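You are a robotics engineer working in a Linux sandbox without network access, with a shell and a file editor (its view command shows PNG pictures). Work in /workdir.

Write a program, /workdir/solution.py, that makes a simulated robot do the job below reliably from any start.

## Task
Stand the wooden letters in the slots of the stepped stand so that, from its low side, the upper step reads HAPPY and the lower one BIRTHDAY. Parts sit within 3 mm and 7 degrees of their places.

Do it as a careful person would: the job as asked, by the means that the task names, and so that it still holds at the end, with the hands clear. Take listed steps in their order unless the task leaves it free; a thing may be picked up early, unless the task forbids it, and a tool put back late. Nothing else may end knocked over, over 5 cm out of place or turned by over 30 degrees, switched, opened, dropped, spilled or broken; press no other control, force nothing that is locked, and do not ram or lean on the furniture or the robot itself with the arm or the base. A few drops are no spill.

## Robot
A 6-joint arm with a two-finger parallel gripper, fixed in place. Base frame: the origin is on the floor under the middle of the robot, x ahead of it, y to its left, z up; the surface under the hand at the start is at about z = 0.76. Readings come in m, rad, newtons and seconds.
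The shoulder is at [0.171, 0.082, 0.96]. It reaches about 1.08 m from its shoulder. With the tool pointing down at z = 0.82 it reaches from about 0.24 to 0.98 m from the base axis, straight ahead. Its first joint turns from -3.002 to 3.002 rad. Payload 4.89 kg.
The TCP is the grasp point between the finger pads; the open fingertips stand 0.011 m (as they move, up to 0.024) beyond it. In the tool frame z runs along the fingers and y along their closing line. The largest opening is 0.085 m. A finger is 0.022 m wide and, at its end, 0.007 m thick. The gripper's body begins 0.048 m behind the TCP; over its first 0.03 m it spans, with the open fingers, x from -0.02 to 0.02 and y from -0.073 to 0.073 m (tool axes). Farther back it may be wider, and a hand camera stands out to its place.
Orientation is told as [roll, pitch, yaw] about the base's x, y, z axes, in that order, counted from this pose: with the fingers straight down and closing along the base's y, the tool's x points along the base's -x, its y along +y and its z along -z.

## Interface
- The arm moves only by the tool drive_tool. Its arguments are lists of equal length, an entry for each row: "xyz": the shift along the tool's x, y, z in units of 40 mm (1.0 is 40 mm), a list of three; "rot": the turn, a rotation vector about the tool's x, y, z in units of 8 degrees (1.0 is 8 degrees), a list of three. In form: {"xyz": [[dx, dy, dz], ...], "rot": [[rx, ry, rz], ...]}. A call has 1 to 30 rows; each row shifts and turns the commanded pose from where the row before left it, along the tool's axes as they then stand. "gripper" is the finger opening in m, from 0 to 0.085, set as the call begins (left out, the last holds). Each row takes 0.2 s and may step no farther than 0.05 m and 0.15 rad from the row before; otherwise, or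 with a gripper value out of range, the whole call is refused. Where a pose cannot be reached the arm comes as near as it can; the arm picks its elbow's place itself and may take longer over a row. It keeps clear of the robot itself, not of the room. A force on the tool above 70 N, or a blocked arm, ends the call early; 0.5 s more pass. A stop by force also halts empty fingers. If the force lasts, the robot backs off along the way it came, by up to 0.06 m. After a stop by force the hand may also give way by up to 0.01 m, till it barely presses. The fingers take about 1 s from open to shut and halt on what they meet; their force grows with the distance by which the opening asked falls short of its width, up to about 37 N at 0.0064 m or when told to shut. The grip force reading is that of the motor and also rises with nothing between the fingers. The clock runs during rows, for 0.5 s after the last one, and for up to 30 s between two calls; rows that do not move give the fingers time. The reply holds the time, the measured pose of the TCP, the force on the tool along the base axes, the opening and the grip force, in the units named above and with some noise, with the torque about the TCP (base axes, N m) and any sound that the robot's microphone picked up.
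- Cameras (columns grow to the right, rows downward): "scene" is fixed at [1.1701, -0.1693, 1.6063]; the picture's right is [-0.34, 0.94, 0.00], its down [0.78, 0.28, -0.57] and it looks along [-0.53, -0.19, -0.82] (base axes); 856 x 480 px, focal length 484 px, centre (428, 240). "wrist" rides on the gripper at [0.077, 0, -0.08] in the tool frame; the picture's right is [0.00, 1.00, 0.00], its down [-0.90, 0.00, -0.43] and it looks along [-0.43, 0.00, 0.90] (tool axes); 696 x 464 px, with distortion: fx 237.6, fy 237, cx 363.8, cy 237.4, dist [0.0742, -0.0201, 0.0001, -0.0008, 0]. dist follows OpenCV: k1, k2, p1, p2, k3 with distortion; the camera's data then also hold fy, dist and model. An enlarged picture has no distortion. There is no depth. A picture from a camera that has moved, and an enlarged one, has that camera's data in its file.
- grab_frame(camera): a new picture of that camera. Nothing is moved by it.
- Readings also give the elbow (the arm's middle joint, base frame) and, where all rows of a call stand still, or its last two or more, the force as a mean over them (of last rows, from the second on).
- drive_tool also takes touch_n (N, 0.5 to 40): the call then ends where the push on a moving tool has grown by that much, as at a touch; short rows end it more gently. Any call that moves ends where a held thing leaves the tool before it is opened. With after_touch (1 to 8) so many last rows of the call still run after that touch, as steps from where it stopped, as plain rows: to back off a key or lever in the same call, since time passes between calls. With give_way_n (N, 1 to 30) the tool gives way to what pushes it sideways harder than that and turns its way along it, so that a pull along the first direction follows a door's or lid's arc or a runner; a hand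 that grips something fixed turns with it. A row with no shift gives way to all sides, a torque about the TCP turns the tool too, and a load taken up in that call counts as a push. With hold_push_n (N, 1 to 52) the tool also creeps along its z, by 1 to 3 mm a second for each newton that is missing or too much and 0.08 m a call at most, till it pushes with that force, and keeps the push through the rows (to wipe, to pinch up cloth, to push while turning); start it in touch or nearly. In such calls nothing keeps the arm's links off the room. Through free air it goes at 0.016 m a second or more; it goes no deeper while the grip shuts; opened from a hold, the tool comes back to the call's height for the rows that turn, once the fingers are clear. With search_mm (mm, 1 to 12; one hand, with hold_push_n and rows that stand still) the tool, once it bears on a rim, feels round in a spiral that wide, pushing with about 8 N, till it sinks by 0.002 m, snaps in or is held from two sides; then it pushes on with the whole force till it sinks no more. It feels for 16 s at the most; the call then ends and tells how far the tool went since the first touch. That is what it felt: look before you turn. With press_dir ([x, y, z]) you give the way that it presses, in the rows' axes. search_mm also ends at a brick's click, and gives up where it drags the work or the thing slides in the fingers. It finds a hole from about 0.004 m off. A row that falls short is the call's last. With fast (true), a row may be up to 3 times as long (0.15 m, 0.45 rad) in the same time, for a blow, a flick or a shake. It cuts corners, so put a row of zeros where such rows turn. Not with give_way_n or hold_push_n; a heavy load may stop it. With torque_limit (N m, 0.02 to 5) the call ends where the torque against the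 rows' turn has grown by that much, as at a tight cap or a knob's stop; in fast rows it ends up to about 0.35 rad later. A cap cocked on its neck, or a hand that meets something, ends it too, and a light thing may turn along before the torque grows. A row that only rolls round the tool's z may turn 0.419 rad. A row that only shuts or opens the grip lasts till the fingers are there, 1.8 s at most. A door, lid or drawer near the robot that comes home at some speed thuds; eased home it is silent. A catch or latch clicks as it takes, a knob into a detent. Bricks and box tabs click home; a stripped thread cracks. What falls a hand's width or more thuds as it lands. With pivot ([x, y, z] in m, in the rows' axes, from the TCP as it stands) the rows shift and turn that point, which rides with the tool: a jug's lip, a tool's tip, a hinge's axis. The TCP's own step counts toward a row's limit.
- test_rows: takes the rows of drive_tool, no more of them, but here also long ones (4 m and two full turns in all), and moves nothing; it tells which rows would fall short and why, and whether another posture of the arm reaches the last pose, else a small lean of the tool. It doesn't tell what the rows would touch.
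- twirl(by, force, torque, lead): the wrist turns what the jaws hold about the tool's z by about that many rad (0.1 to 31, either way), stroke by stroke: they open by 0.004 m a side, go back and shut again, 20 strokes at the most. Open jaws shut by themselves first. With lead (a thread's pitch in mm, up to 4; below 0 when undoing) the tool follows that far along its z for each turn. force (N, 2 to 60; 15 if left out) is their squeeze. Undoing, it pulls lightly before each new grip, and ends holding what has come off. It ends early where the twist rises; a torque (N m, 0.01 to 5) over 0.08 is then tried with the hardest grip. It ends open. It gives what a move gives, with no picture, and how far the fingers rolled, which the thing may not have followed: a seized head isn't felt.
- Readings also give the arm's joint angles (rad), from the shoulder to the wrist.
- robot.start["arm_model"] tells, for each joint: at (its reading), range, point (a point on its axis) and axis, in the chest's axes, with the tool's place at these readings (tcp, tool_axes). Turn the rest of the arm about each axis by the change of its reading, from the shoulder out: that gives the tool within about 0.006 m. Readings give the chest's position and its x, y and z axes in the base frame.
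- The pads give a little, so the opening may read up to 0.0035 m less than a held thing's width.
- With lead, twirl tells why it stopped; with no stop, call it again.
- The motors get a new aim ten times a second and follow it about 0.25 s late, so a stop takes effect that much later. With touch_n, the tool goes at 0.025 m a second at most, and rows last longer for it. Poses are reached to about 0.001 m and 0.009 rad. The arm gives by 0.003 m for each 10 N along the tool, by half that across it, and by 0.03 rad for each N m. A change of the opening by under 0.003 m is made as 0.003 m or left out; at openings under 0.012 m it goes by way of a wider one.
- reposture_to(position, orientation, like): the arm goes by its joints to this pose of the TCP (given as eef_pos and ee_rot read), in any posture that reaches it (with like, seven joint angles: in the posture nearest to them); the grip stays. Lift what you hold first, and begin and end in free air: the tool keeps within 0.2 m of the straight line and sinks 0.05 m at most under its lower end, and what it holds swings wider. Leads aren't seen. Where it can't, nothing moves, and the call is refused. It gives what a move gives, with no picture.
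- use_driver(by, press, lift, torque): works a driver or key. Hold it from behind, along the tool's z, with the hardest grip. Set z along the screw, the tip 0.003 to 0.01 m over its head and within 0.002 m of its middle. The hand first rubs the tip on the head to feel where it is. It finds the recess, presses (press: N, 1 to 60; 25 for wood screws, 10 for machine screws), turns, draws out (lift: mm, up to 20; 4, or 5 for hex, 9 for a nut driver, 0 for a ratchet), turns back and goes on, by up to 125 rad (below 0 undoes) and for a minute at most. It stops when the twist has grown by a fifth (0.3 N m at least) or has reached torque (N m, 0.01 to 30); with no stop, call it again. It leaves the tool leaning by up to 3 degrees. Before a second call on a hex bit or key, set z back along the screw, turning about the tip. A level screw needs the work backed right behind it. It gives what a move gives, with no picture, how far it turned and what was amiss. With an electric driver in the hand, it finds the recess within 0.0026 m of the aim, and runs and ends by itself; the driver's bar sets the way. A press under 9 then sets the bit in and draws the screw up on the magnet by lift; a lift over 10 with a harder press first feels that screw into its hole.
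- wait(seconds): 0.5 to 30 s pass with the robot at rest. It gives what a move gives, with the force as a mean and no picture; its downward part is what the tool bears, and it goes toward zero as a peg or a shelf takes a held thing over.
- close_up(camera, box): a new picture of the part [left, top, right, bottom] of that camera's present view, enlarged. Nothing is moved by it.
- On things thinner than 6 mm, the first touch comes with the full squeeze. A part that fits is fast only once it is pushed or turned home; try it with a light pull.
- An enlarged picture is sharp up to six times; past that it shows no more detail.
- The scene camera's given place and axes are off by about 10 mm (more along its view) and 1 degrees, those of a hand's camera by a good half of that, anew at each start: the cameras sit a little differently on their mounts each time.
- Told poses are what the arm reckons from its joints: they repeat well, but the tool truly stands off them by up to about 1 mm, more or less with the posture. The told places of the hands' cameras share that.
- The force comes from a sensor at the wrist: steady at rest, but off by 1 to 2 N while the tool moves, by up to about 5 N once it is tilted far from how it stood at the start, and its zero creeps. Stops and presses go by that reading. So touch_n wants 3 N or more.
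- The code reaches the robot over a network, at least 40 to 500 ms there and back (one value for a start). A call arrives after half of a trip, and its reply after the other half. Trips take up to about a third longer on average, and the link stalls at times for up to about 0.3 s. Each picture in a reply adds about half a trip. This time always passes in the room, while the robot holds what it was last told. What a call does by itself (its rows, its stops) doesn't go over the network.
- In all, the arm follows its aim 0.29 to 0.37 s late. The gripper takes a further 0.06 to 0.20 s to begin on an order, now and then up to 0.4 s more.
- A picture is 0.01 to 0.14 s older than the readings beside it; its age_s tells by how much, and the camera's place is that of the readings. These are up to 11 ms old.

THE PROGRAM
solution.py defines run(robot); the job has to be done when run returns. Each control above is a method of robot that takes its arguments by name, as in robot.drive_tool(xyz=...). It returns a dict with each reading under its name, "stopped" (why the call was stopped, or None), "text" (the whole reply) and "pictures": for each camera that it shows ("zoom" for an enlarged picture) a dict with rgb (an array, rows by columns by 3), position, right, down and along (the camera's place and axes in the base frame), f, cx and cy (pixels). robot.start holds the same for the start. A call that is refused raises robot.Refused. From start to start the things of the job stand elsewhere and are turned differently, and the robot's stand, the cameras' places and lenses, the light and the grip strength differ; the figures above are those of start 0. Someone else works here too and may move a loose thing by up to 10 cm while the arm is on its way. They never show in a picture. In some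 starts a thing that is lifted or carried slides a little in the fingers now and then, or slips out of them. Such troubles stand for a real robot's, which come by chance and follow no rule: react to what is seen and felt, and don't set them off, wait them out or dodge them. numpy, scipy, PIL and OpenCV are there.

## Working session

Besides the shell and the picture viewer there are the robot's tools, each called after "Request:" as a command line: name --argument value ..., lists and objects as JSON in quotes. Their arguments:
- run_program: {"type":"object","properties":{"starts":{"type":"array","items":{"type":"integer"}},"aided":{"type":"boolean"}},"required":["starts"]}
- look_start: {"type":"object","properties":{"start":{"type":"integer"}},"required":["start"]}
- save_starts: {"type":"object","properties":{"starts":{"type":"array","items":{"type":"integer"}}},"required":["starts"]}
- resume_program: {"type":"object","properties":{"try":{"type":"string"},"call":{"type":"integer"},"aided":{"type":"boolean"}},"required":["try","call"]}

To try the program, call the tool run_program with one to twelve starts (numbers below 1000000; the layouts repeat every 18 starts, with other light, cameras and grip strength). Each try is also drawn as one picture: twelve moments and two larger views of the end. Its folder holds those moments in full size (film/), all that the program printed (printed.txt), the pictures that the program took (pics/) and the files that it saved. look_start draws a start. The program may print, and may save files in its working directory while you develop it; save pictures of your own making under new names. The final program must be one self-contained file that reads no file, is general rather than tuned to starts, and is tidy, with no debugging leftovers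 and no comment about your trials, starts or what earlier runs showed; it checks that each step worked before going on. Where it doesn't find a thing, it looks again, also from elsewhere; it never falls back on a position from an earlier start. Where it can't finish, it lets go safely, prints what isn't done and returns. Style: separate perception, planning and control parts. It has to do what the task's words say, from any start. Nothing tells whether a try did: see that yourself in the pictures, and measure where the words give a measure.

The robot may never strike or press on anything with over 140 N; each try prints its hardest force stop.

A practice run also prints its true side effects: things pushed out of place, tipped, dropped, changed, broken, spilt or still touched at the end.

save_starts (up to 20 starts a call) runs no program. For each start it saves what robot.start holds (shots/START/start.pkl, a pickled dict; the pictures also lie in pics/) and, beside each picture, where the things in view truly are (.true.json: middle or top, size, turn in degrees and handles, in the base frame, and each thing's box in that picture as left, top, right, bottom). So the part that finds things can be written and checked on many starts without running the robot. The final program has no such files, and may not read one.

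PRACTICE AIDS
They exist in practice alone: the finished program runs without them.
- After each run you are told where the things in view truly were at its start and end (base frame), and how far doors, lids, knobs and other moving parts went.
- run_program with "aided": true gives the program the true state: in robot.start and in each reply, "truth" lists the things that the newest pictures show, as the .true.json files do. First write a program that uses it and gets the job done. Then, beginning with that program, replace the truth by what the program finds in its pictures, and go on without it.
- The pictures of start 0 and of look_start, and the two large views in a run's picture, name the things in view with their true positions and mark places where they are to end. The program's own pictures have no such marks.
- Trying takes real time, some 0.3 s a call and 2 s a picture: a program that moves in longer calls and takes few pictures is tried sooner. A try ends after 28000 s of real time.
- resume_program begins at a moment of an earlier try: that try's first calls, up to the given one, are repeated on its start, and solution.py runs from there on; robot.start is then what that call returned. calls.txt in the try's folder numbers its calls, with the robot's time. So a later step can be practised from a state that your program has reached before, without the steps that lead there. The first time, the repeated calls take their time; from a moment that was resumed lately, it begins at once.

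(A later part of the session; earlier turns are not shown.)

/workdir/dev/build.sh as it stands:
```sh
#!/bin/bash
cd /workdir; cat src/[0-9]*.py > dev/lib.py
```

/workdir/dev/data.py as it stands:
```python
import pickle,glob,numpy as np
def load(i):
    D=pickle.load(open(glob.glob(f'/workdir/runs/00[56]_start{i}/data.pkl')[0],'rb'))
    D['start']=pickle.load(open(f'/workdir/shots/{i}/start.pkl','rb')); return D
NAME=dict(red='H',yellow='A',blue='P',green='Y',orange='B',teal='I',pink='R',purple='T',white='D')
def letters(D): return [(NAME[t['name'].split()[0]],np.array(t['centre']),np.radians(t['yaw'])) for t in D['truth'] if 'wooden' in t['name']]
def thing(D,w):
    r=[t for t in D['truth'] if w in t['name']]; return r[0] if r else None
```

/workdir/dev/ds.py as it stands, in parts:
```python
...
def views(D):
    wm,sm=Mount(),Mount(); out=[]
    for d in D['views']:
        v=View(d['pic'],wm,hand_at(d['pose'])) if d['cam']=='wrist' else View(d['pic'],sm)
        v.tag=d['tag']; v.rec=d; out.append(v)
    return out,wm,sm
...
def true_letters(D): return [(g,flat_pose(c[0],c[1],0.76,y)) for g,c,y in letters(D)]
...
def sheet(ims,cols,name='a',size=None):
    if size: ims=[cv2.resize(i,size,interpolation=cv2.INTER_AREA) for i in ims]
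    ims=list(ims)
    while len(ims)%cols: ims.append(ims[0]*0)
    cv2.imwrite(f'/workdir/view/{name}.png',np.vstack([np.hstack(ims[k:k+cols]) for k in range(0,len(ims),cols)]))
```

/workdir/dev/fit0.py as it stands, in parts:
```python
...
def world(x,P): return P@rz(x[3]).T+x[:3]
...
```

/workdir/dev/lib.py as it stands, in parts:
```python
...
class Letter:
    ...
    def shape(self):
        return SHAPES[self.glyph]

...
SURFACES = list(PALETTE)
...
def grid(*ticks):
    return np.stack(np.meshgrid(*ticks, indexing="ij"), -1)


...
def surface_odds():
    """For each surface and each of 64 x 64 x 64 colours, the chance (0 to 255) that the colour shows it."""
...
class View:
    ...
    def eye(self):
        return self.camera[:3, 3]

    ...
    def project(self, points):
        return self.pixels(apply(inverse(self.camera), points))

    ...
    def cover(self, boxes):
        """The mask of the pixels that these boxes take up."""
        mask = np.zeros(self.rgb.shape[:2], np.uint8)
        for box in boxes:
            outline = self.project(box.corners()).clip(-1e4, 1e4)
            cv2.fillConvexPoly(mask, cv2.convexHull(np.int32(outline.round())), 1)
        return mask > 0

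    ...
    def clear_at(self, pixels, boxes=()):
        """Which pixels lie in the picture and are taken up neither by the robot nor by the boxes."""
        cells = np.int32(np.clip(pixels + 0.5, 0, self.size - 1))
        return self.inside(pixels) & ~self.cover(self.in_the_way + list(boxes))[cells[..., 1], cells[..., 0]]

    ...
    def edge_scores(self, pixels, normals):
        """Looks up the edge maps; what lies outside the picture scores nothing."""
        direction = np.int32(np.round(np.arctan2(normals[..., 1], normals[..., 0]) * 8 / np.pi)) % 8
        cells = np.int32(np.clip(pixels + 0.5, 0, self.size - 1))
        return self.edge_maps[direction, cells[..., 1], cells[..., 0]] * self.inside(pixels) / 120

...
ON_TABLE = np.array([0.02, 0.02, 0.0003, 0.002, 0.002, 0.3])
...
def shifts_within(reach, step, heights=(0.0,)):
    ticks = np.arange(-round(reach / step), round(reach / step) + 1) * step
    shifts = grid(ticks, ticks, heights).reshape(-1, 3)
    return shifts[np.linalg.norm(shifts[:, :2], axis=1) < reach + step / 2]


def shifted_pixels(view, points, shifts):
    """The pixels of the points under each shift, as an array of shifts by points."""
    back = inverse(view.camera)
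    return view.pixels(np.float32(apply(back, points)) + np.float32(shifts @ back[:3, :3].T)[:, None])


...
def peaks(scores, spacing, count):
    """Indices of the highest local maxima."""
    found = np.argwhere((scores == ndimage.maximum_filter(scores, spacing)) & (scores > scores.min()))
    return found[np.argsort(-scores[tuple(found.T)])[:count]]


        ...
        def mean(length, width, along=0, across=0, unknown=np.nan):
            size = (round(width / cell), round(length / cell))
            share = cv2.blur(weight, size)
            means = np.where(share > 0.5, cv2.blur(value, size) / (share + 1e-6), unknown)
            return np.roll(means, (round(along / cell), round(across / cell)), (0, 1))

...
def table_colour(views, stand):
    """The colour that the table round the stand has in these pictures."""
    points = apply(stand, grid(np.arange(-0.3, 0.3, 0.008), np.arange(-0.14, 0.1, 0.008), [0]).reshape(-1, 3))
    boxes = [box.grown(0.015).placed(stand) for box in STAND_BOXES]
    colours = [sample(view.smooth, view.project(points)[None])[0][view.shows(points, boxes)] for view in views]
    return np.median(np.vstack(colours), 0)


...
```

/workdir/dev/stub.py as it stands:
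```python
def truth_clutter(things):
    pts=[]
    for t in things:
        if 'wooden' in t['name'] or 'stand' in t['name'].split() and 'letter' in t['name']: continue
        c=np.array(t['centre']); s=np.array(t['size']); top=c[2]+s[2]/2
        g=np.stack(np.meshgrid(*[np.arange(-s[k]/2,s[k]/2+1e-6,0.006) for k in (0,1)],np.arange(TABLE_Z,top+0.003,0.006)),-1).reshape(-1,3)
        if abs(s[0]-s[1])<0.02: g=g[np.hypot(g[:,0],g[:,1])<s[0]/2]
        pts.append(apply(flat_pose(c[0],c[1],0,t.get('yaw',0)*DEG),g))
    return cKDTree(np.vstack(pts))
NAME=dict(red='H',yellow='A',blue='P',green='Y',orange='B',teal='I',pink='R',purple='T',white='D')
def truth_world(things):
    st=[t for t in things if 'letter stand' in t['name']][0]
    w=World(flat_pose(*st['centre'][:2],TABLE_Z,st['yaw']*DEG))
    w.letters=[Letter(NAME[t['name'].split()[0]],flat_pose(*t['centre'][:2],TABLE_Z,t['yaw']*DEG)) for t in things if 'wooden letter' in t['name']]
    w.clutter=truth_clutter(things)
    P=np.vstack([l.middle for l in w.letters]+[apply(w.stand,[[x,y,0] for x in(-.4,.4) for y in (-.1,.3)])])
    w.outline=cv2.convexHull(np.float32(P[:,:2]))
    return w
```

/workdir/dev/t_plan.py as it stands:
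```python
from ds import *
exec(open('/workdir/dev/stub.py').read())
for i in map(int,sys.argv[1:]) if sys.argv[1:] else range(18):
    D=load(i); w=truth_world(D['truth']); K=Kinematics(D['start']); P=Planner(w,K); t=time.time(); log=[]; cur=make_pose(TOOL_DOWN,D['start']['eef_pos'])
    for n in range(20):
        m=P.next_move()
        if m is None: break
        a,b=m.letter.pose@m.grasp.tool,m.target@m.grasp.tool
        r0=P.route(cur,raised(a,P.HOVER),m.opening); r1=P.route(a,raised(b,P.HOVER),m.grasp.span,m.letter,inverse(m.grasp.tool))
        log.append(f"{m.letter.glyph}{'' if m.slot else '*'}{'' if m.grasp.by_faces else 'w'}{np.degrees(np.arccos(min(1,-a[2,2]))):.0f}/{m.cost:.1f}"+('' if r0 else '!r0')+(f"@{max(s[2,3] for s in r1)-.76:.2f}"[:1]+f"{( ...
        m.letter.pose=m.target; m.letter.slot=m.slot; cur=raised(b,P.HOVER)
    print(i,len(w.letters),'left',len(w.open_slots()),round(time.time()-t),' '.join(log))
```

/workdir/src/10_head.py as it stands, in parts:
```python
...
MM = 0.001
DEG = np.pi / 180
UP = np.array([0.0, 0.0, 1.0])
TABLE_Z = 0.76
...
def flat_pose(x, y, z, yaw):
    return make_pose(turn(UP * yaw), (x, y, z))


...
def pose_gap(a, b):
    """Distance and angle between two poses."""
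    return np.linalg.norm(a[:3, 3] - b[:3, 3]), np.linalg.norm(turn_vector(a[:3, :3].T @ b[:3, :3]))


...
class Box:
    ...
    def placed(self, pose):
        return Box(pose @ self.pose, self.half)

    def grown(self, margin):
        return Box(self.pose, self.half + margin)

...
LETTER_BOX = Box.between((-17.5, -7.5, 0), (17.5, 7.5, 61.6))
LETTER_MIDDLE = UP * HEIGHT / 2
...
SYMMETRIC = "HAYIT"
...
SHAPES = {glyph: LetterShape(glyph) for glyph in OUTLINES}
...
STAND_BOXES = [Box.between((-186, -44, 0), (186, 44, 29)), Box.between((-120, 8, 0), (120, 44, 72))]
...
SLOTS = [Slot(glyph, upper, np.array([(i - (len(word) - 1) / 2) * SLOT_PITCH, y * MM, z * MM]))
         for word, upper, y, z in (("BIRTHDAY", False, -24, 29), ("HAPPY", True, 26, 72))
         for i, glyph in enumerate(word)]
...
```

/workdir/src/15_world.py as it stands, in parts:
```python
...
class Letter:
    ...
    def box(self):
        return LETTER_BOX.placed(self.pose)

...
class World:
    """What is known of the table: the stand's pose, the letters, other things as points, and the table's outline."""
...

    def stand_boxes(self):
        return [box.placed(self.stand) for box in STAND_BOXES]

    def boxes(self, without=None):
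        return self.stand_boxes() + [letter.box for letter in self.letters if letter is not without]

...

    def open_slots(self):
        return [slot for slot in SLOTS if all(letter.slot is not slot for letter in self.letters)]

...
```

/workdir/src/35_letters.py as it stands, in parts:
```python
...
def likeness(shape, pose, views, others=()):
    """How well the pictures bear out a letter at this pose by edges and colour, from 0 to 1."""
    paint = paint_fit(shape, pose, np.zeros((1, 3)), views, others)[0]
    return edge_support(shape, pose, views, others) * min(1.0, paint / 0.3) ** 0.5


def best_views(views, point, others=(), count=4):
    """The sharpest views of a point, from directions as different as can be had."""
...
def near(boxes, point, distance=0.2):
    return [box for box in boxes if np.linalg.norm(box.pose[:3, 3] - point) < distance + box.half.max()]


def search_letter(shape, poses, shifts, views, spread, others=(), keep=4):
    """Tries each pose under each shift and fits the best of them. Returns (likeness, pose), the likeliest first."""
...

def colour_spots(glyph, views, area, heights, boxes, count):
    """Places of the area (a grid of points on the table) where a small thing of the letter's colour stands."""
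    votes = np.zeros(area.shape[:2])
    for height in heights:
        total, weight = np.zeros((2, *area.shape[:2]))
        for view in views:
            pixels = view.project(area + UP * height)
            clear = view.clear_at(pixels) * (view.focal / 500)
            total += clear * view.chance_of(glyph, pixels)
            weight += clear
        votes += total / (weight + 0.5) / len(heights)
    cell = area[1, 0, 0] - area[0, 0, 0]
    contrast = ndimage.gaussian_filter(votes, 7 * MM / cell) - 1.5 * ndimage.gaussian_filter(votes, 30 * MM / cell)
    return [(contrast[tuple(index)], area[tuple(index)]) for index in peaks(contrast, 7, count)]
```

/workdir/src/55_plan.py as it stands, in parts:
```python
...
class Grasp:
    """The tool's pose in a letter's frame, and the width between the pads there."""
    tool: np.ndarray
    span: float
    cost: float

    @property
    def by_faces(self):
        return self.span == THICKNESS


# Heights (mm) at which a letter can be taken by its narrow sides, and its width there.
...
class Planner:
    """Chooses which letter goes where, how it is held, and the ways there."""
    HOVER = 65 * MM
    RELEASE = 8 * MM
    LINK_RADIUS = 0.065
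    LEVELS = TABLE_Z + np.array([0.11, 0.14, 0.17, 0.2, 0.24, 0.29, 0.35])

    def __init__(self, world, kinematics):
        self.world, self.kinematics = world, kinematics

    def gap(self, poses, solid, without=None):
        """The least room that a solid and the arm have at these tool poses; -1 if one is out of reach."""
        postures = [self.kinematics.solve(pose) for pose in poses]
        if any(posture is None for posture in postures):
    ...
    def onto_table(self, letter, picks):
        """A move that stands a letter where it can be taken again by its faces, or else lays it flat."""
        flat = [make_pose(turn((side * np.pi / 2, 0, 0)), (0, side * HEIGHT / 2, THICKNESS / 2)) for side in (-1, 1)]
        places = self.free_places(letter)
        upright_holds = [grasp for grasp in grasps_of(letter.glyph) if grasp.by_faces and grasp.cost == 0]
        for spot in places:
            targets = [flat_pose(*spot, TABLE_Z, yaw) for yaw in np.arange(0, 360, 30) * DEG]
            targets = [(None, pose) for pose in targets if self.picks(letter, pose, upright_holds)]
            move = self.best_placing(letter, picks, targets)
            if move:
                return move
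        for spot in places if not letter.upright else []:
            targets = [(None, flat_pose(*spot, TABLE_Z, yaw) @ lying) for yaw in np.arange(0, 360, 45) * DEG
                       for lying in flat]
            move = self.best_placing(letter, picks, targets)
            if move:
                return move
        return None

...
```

```bash
cd /workdir && cat > src/40_clutter.py <<'E'


def table_area(centre, reach, cell):
    ticks = np.arange(-reach, reach, cell)
    return grid(centre[0] + ticks, centre[1] + ticks, [centre[2]])[:, :, 0]


def carve(views, area, heights, known):
    """For each height over the area: in how many views bare table lies behind it, and in how many something else."""
    bare, other = np.zeros((2, len(heights), *area.shape[:2]), np.int16)
    for view in views:
        wood = surface_odds()[SURFACES.index("table")][view.colours] > 128
        label = np.where(ndimage.binary_erosion(wood, np.ones((3, 3))), 1, np.where(wood, 0, 2))
        label[view.cover(view.in_the_way + known)] = 0
        label = np.pad(label[1:-1, 1:-1], 1)
        pixels = shifted_pixels(view, area.reshape(-1, 3), np.outer(heights, UP))
        cells = np.int32(np.clip(pixels + 0.5, 0, view.size - 1))
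        seen = label[cells[..., 1], cells[..., 0]].reshape(bare.shape)
        bare += seen == 1
        other += seen == 2
    return bare, other


def glass_rings(views, area):
    """Large circles on the table, as the rims of glass covers make them: centre and radius."""
    cell, points = area[1, 0, 0] - area[0, 0, 0], area.reshape(-1, 3)
    lines, weight = np.zeros((8, len(points)), np.float32), np.zeros(len(points), np.float32)
    for view in views:
        pixels = view.project(points)
        seen = np.flatnonzero(view.clear_at(pixels))
        dx, dy = (view.project(points[seen] + step) - pixels[seen] for step in np.eye(3)[:2] * MM)
        sharpness = np.minimum(np.linalg.norm(dx, axis=1) * np.linalg.norm(dy, axis=1), 1)
        weight[seen] += sharpness
        for k, angle in enumerate(np.arange(8) * np.pi / 8):
            run = dy * np.cos(angle) - dx * np.sin(angle)
            lines[k, seen] += sharpness * view.edge_scores(pixels[seen], run[:, ::-1] * (-1, 1))
    lines = np.clip(lines / (weight + 0.3), 0, 0.15).reshape(8, *area.shape[:2])
    radii = np.arange(0.07, 0.2, cell / 2)
    votes = np.zeros((len(radii), *area.shape[:2]), np.float32)
    for (i, radius), angle in product(enumerate(radii), np.arange(64) * np.pi / 32):
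        offset = np.round(radius / cell * np.array([np.cos(angle), np.sin(angle)])).astype(int)
        votes[i] += np.roll(lines[round(angle * 8 / np.pi) % 8], -offset, (0, 1)) / 64 / 0.15
    return [(votes[i, x, y], area[x, y], radii[i]) for i, x, y in peaks(votes, (99, 41, 41), 4)], lines
E
cat > dev/t_clut.py <<'E'
from ds import *
cal=pickle.load(open('/workdir/dev/cal.pkl','rb')); ims=[]
for i in map(int,sys.argv[2:]):
    D=load(i); V,wm,sm=views(D); T,wm.offset=cal[i]; L=true_letters(D); t=time.time()
    W=[v for v in V if v.tag[0] in('tile','stand','wide')]; wm.table_rgb=table_colour(W,T)
    known=[b.grown(0.004).placed(T) for b in STAND_BOXES]+[LETTER_BOX.grown(0.004).placed(p) for g,p in L]
    area=table_area(T[:3,3],0.75,0.008); hs=np.arange(0,0.25,0.012); bare,other=carve(W,area,hs,known); t1=time.time()
    occ=np.cumprod((bare==0)&(other>=2),0).sum(0)
    im=cv2.applyColorMap(np.uint8(occ*12),cv2.COLORMAP_JET); im[occ==0]=(np.uint8(200*bare[0]/(bare[0]+other[0]+.01))[occ==0])[:,None]
    a2=table_area(T[:3,3],0.6,0.003); r,lines=glass_rings(W,a2); d=thing(D,'dome')
    print(i,round(t1-t,1),round(time.time()-t1,1),d['size'],[(round(float(v),2),np.round((c-d['centre'])[:2]*1000).tolist(),round(rr*1000)) for v,c,rr in r])
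    ims+=[cv2.resize(im,(400,400),interpolation=0),cv2.cvtColor(np.uint8(lines.max(0)/.15*255),cv2.COLOR_GRAY2BGR)[:400,:400]]
sheet(ims,4,sys.argv[1])
E
cd dev; ./build.sh; export OMP_NUM_THREADS=1; (python3 t_clut.py a 0 8 11 13 > /tmp/o1 &  python3 t_clut.py b 1 2 3 4 > /tmp/o2; wait; cat /tmp/o1 /tmp/o2)
```

```text
0 1.7 5.9 [0.3, 0.292, 0.204] [(0.96, [-1.0, 0.0], 148), (0.94, [254.0, 219.0], 112), (0.84, [-403.0, -102.0], 85), (0.7, [416.0, 135.0], 82)]
8 1.3 5.6 [0.3, 0.292, 0.204] [(0.99, [-0.0, -0.0], 147), (0.94, [261.0, 222.0], 115), (0.88, [-411.0, -96.0], 91), (0.83, [-432.0, -159.0], 135)]
11 1.2 4.7 [0.3, 0.292, 0.204] [(0.99, [0.0, 1.0], 147), (0.99, [0.0, 1.0], 148), (0.98, [-408.0, -110.0], 136), (0.97, [261.0, 220.0], 111)]
13 1.3 6.3 [0.3, 0.292, 0.204] [(0.96, [261.0, 211.0], 109), (0.93, [3.0, 1.0], 148), (0.87, [-402.0, -104.0], 100), (0.62, [240.0, 742.0], 70)]
1 2.1 5.1 [0.3, 0.292, 0.204] [(1.0, [1.0, 0.0], 147), (0.95, [253.0, 213.0], 111), (0.77, [-413.0, -102.0], 91), (0.73, [475.0, 159.0], 70)]
2 1.3 5.8 [0.3, 0.292, 0.204] [(0.98, [-1.0, -1.0], 148), (0.97, [251.0, 212.0], 106), (0.87, [-412.0, -100.0], 91), (0.67, [413.0, 134.0], 78)]
3 1.3 5.3 [0.3, 0.292, 0.204] [(0.96, [0.0, 1.0], 148), (0.94, [258.0, 223.0], 115), (0.91, [-384.0, -131.0], 136), (0.71, [423.0, 97.0], 70)]
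4 1.1 5.5 [0.3, 0.292, 0.204] [(0.98, [2.0, -2.0], 147), (0.96, [260.0, 220.0], 114), (0.87, [-412.0, -98.0], 91), (0.67, [443.0, 112.0], 78)]
```

View /workdir/view/a.png

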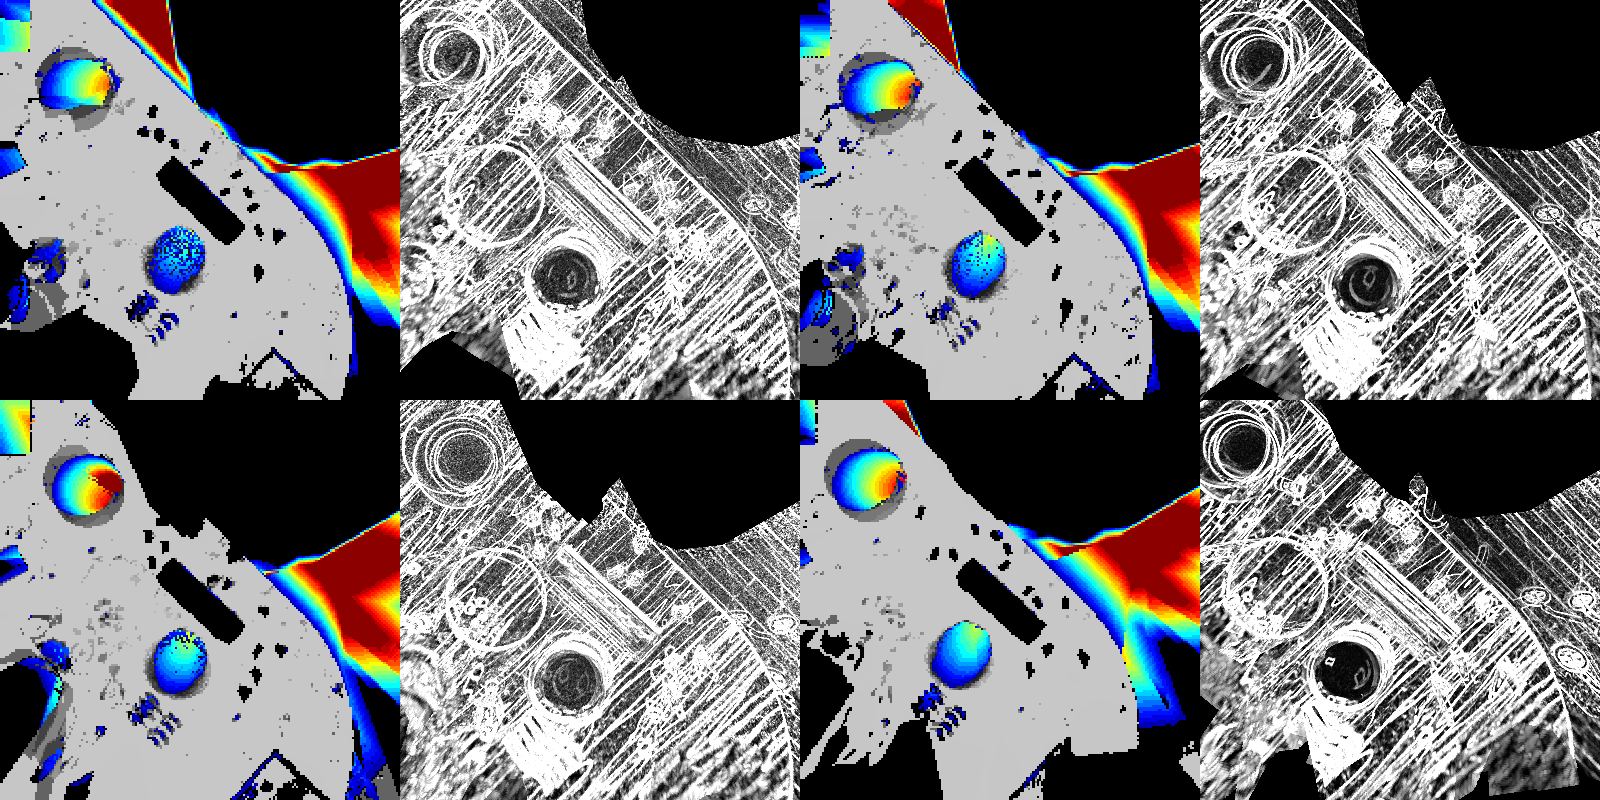

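```bash
cd /workdir && python3 - <<'E'
s=open('src/40_clutter.py').read()
s=s.replace("    return [(votes[i, x, y], area[x, y], radii[i]) for i, x, y in peaks(votes, (99, 41, 41), 4)], lines\n",
"    return [(area[x, y], radii[i]) for i, x, y in peaks(votes, (99, 41, 41), 8) if votes[i, x, y] > 0.8]\n")
s=s.replace('''def table_area(centre, reach, cell):
    ticks = np.arange(-reach, reach, cell)
    return grid(centre[0] + ticks, centre[1] + ticks, [centre[2]])[:, :, 0]


''','')
s+='''

def map_table(views, world):
    """Gives the world the table's outline, and points that fill whatever else stands on the table."""
    area, heights = table_area(world.stand[:3, 3], 0.8, 8 * MM), np.arange(0, 0.26, 0.012)
    bare, other = carve(views, area, heights, [box.grown(4 * MM) for box in world.boxes()])
    wood = bare[0] > other[0]
    patches, _ = ndimage.label(ndimage.binary_opening(wood & (bare[0] >= 2), np.ones((3, 3))))
    table = patches == np.bincount(patches[patches > 0], minlength=2).argmax()
    hull = cv2.convexHull(np.int32(np.argwhere(table)[:, ::-1]))
    on_table = cv2.fillConvexPoly(np.zeros(table.shape, np.uint8), hull, 1) > 0
    world.outline = np.float32(area[hull[:, 0, 1], hull[:, 0, 0], :2])

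    layers = np.cumprod((bare == 0) & (other >= 2), 0).sum(0) * ndimage.binary_erosion(on_table, iterations=2)
    layers = ndimage.grey_opening(ndimage.grey_closing(layers, 2), 4)
    layers = ndimage.grey_dilation(layers, footprint=np.hypot(*np.mgrid[-2:3, -2:3]) < 2.3)
    points = [area[layers > level] + UP * height for level, height in enumerate(heights)]
    for centre, radius in glass_rings(views, table_area(world.stand[:3, 3], 0.66, 3 * MM)):
        distance = np.linalg.norm(area - centre, axis=2)
        if wood[distance < 0.9 * radius].mean() > 0.6 and all(
                np.linalg.norm(box.pose[:2, 3] - centre[:2]) > radius for box in world.boxes()):
            angles = np.arange(0, 2 * np.pi, 6 * MM / radius)
            rim = centre + radius * np.column_stack([np.cos(angles), np.sin(angles), 0 * angles])
            disc = np.vstack([rim, area[distance < radius]])
            points += [disc + UP * height for height in np.linspace(0, 1.4 * radius, 24)]
    world.clutter = cKDTree(np.vstack(points + [[(0, 0, 0)]]))
'''
open('src/40_clutter.py','w').write(s)
s=open('src/35_letters.py').read()
s=s.replace("min(1.0, paint / 0.3) ** 0.5","min(1.0, paint / 0.45) ** 0.5")
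s=s.replace('''def colour_spots(glyph, views, area, heights, boxes, count):''','''def table_area(centre, reach, cell):
    ticks = np.arange(-reach, reach, cell)
    return grid(centre[0] + ticks, centre[1] + ticks, [centre[2]])[:, :, 0]


def colour_spots(glyph, views, area, heights, boxes, count):''')
s=s.replace('''            clear = view.clear_at(pixels) * (view.focal / 500)''','''            clear = view.clear_at(pixels, boxes) * (view.focal / 500)''')
s=s.replace('''    return [(contrast[tuple(index)], area[tuple(index)]) for index in peaks(contrast, 7, count)]
''','''    return [area[x, y] for x, y in peaks(contrast, 9, count) if contrast[x, y] > 0.06]


def standing_poses(glyph, foot):
    return [flat_pose(*foot, yaw * DEG) for yaw in range(0, 180 if glyph in SYMMETRIC else 360, 10)]


def standing_sightings(glyph, views, area, known, count):
    """Letters of this kind that seem to stand on the table: (likeness, letter)."""
    for spot in colour_spots(glyph, views, area, (0.022, 0.038, 0.054), known, count):
        others = near(known, spot)
        chosen = best_views(views, spot + LETTER_MIDDLE, others)
        if chosen:
            score, pose = search_letter(SHAPES[glyph], standing_poses(glyph, spot), shifts_within(0.018, 2 * MM),
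                                        chosen, ON_TABLE, others)[0]
            yield score, Letter(glyph, pose)


LIKELY = 0.5


def admit(world, sightings):
    """Adds the likeliest sightings of missing letters to the world, as far as there is room for them."""
    for score, letter in sorted(sightings, key=lambda sighting: -sighting[0]):
        if score > LIKELY and letter.glyph in world.missing() and all(
                np.linalg.norm(letter.middle - other.middle) > 13 * MM for other in world.letters):
            world.letters.append(letter)


def find_standing(views, world, area):
    missing = world.missing()
    admit(world, [sighting for glyph in set(missing) for sighting in
                  standing_sightings(glyph, views, area, world.boxes(), 2 + 2 * missing.count(glyph))])
''')
open('src/35_letters.py','w').write(s)
s=open('src/15_world.py').read()
s=s.replace('''    def open_slots(self):''','''    def missing(self):
        """The glyphs of the letters that have not been found."""
        glyphs = [slot.glyph for slot in SLOTS]
        for letter in self.letters:
            glyphs.remove(letter.glyph)
        return glyphs

    def open_slots(self):''')
s=s.replace('''    def stand_boxes(self):''','''    @property
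    def table_z(self):
        return self.stand[2, 3]

    def stand_boxes(self):''')
open('src/15_world.py','w').write(s)
s=open('src/55_plan.py').read()
s=s.replace("LEVELS = TABLE_Z + np.array","LEVELS = TABLE_Z+np.array").replace(" TABLE_Z "," self.world.table_z ").replace(", TABLE_Z,",", self.world.table_z,").replace("LEVELS = TABLE_Z+np.array","LEVELS = TABLE_Z + np.array")
open('src/55_plan.py','w').write(s)
E
grep -n "TABLE_Z\|table_z" src/55_plan.py | cut -c1-160
cat > dev/t_all.py <<'E'
from ds import *
cal=pickle.load(open('/workdir/dev/cal.pkl','rb'))
for i in map(int,sys.argv[1:]):
    D=load(i); V,wm,sm=views(D); T,wm.offset=cal[i]; L=true_letters(D); t=time.time()
    W=[v for v in V if v.tag[0] in('tile','stand','wide')]; wm.table_rgb=table_colour(W,T); w=World(T)
    area=table_area(T[:3,3],0.65,0.005); S=[s for g in SHAPES for s in standing_sightings(g,W,area,w.boxes(),2+2*w.missing().count(g))]
    def good(l):
        return any(g==l.glyph and pose_gap(q,l.pose)[0]<0.004 and (pose_gap(q,l.pose)[1]<0.1 or g in SYMMETRIC and pose_gap(q,l.pose)[1]>3.04) for g,q in L)
    admit(w,S); t1=time.time()
    print(i,round(t1-t),'missing',w.missing(),'bad',[l.glyph for l in w.letters if not good(l)],'low',[(l.glyph,round(s*100)) for s,l in S if l in w.letters and s<0.62],'false',[(l.glyph,round(s*100)) for s,l in S if s>0.42 and not good(l)])
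    w.letters=[Letter(g,q) for g,q in L]; map_table(W,w); pickle.dump(w,open(f'/tmp/world{i}.pkl','wb'))
E
cd dev; ./build.sh; export OMP_NUM_THREADS=1; (python3 t_all.py 0 1 2 3 4 5 6 7 8 > /tmp/o1 &  python3 t_all.py 9 10 11 12 13 14 15 16 17 > /tmp/o2; wait; cat /tmp/o1 /tmp/o2)
```

```text
101:    LEVELS = TABLE_Z + np.array([0.11, 0.14, 0.17, 0.2, 0.24, 0.29, 0.35])
114:            least = min(least, box_gap(solid.at(pose), boxes), skin[:, 2].min() - self.world.table_z + 3 * MM,
117:                        links[:, 2].min() - self.world.table_z - 0.1 - self.LINK_RADIUS / 2)
174:        low = np.column_stack([spots, np.full(len(spots), self.world.table_z + 0.02)])
191:            targets = [flat_pose(*spot, self.world.table_z, yaw) for yaw in np.arange(0, 360, 30) * DEG]
197:            targets = [(None, flat_pose(*spot, self.world.table_z, yaw) @ lying) for yaw in np.arange(0, 360, 45) * DEG
0 36 missing [] bad [] low [('D', 61)] false [('H', 45), ('B', 55)]
1 31 missing [] bad [] low [] false [('B', 57), ('B', 47), ('D', 44)]
2 31 missing [] bad [] low [] false [('R', 43), ('R', 42), ('D', 48)]
3 34 missing [] bad [] low [] false [('D', 43)]
4 37 missing [] bad [] low [] false [('D', 42)]
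5 31 missing [] bad [] low [] false [('H', 51), ('H', 46), ('H', 49), ('D', 46)]
6 31 missing ['R', 'P'] bad [] low [('B', 60)] false []
7 27 missing ['R', 'T'] bad [] low [] false [('H', 58), ('B', 66), ('R', 46)]
8 31 missing [] bad [] low [] false [('D', 44), ('D', 44)]
9 33 missing [] bad [] low [] false [('B', 48)]
10 30 missing [] bad [] low [] false [('D', 48)]
11 30 missing ['P'] bad [] low [('B', 56)] false [('H', 46), ('Y', 46), ('B', 48), ('D', 46)]
12 28 missing ['T', 'D'] bad [] low [] false [('H', 53)]
13 33 missing [] bad [] low [('H', 61), ('Y', 60)] false []
14 34 missing [] bad ['A'] low [] false [('A', 74), ('B', 50)]
15 35 missing [] bad [] low [('D', 61)] false [('H', 44), ('B', 44), ('R', 49), ('D', 42), ('D', 47)]
16 32 missing [] bad [] low [] false []
17 27 missing ['H'] bad [] low [] false []
```

```bash
cd /workdir/dev; sed -i "s/w=truth_world(D\['truth'\])/w=pickle.load(open(f'\/tmp\/world{i}.pkl','rb'))/" t_plan.py;  export OMP_NUM_THREADS=1; (python3 t_plan.py 0 1 2 3 4 5 6 7 8 > /tmp/o1 &  python3 t_plan.py 9 10 11 12 13 14 15 16 17 > /tmp/o2; wait; cat /tmp/o1 /tmp/o2 | sed -E 's/ [A-Z](0|10)\/[01]\.[0-9]@(1.|20)//g')
```

```text
0 13 left 0 34 Y20/1.9@20
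1 13 left 0 28
2 13 left 0 28 A30/2.6@20 Y*w30/2.2@13
3 13 left 0 25 A10/2.0@17 A30/2.6@20 Y40/4.3@20
4 13 left 0 29 Y0/2.3@24
5 13 left 0 28
6 13 left 0 28 P10/1.6@29 A30/2.6@20
7 13 left 0 31 Y20/1.4@20 H30/2.1@20
8 13 left 0 25 T20/2.6@17 A10/2.0@24 Y*w30/2.4@14
9 13 left 0 21 D0/2.1@17 R0/2.2@17 A10/2.0@24
10 13 left 0 24 P30/3.4@20 H*w15/1.7@13
11 13 left 0 39 T40/6.1@20 Y*w30/2.2@13
12 13 left 0 25 I30/2.6@17 A20/2.3@20
13 13 left 0 20 A20/2.2@17 R20/3.1@17 A20/1.4@20 H30/2.6@20
14 13 left 0 13 Y20/1.4@17 I10/2.1@17 A40/3.0@20
15 13 left 0 20 Y20/1.1@18 A40/4.0@20
16 13 left 0 24 Y20/2.4@17 Y40/4.2@20 A*w30/4.6@11
17 13 left 0 26
```

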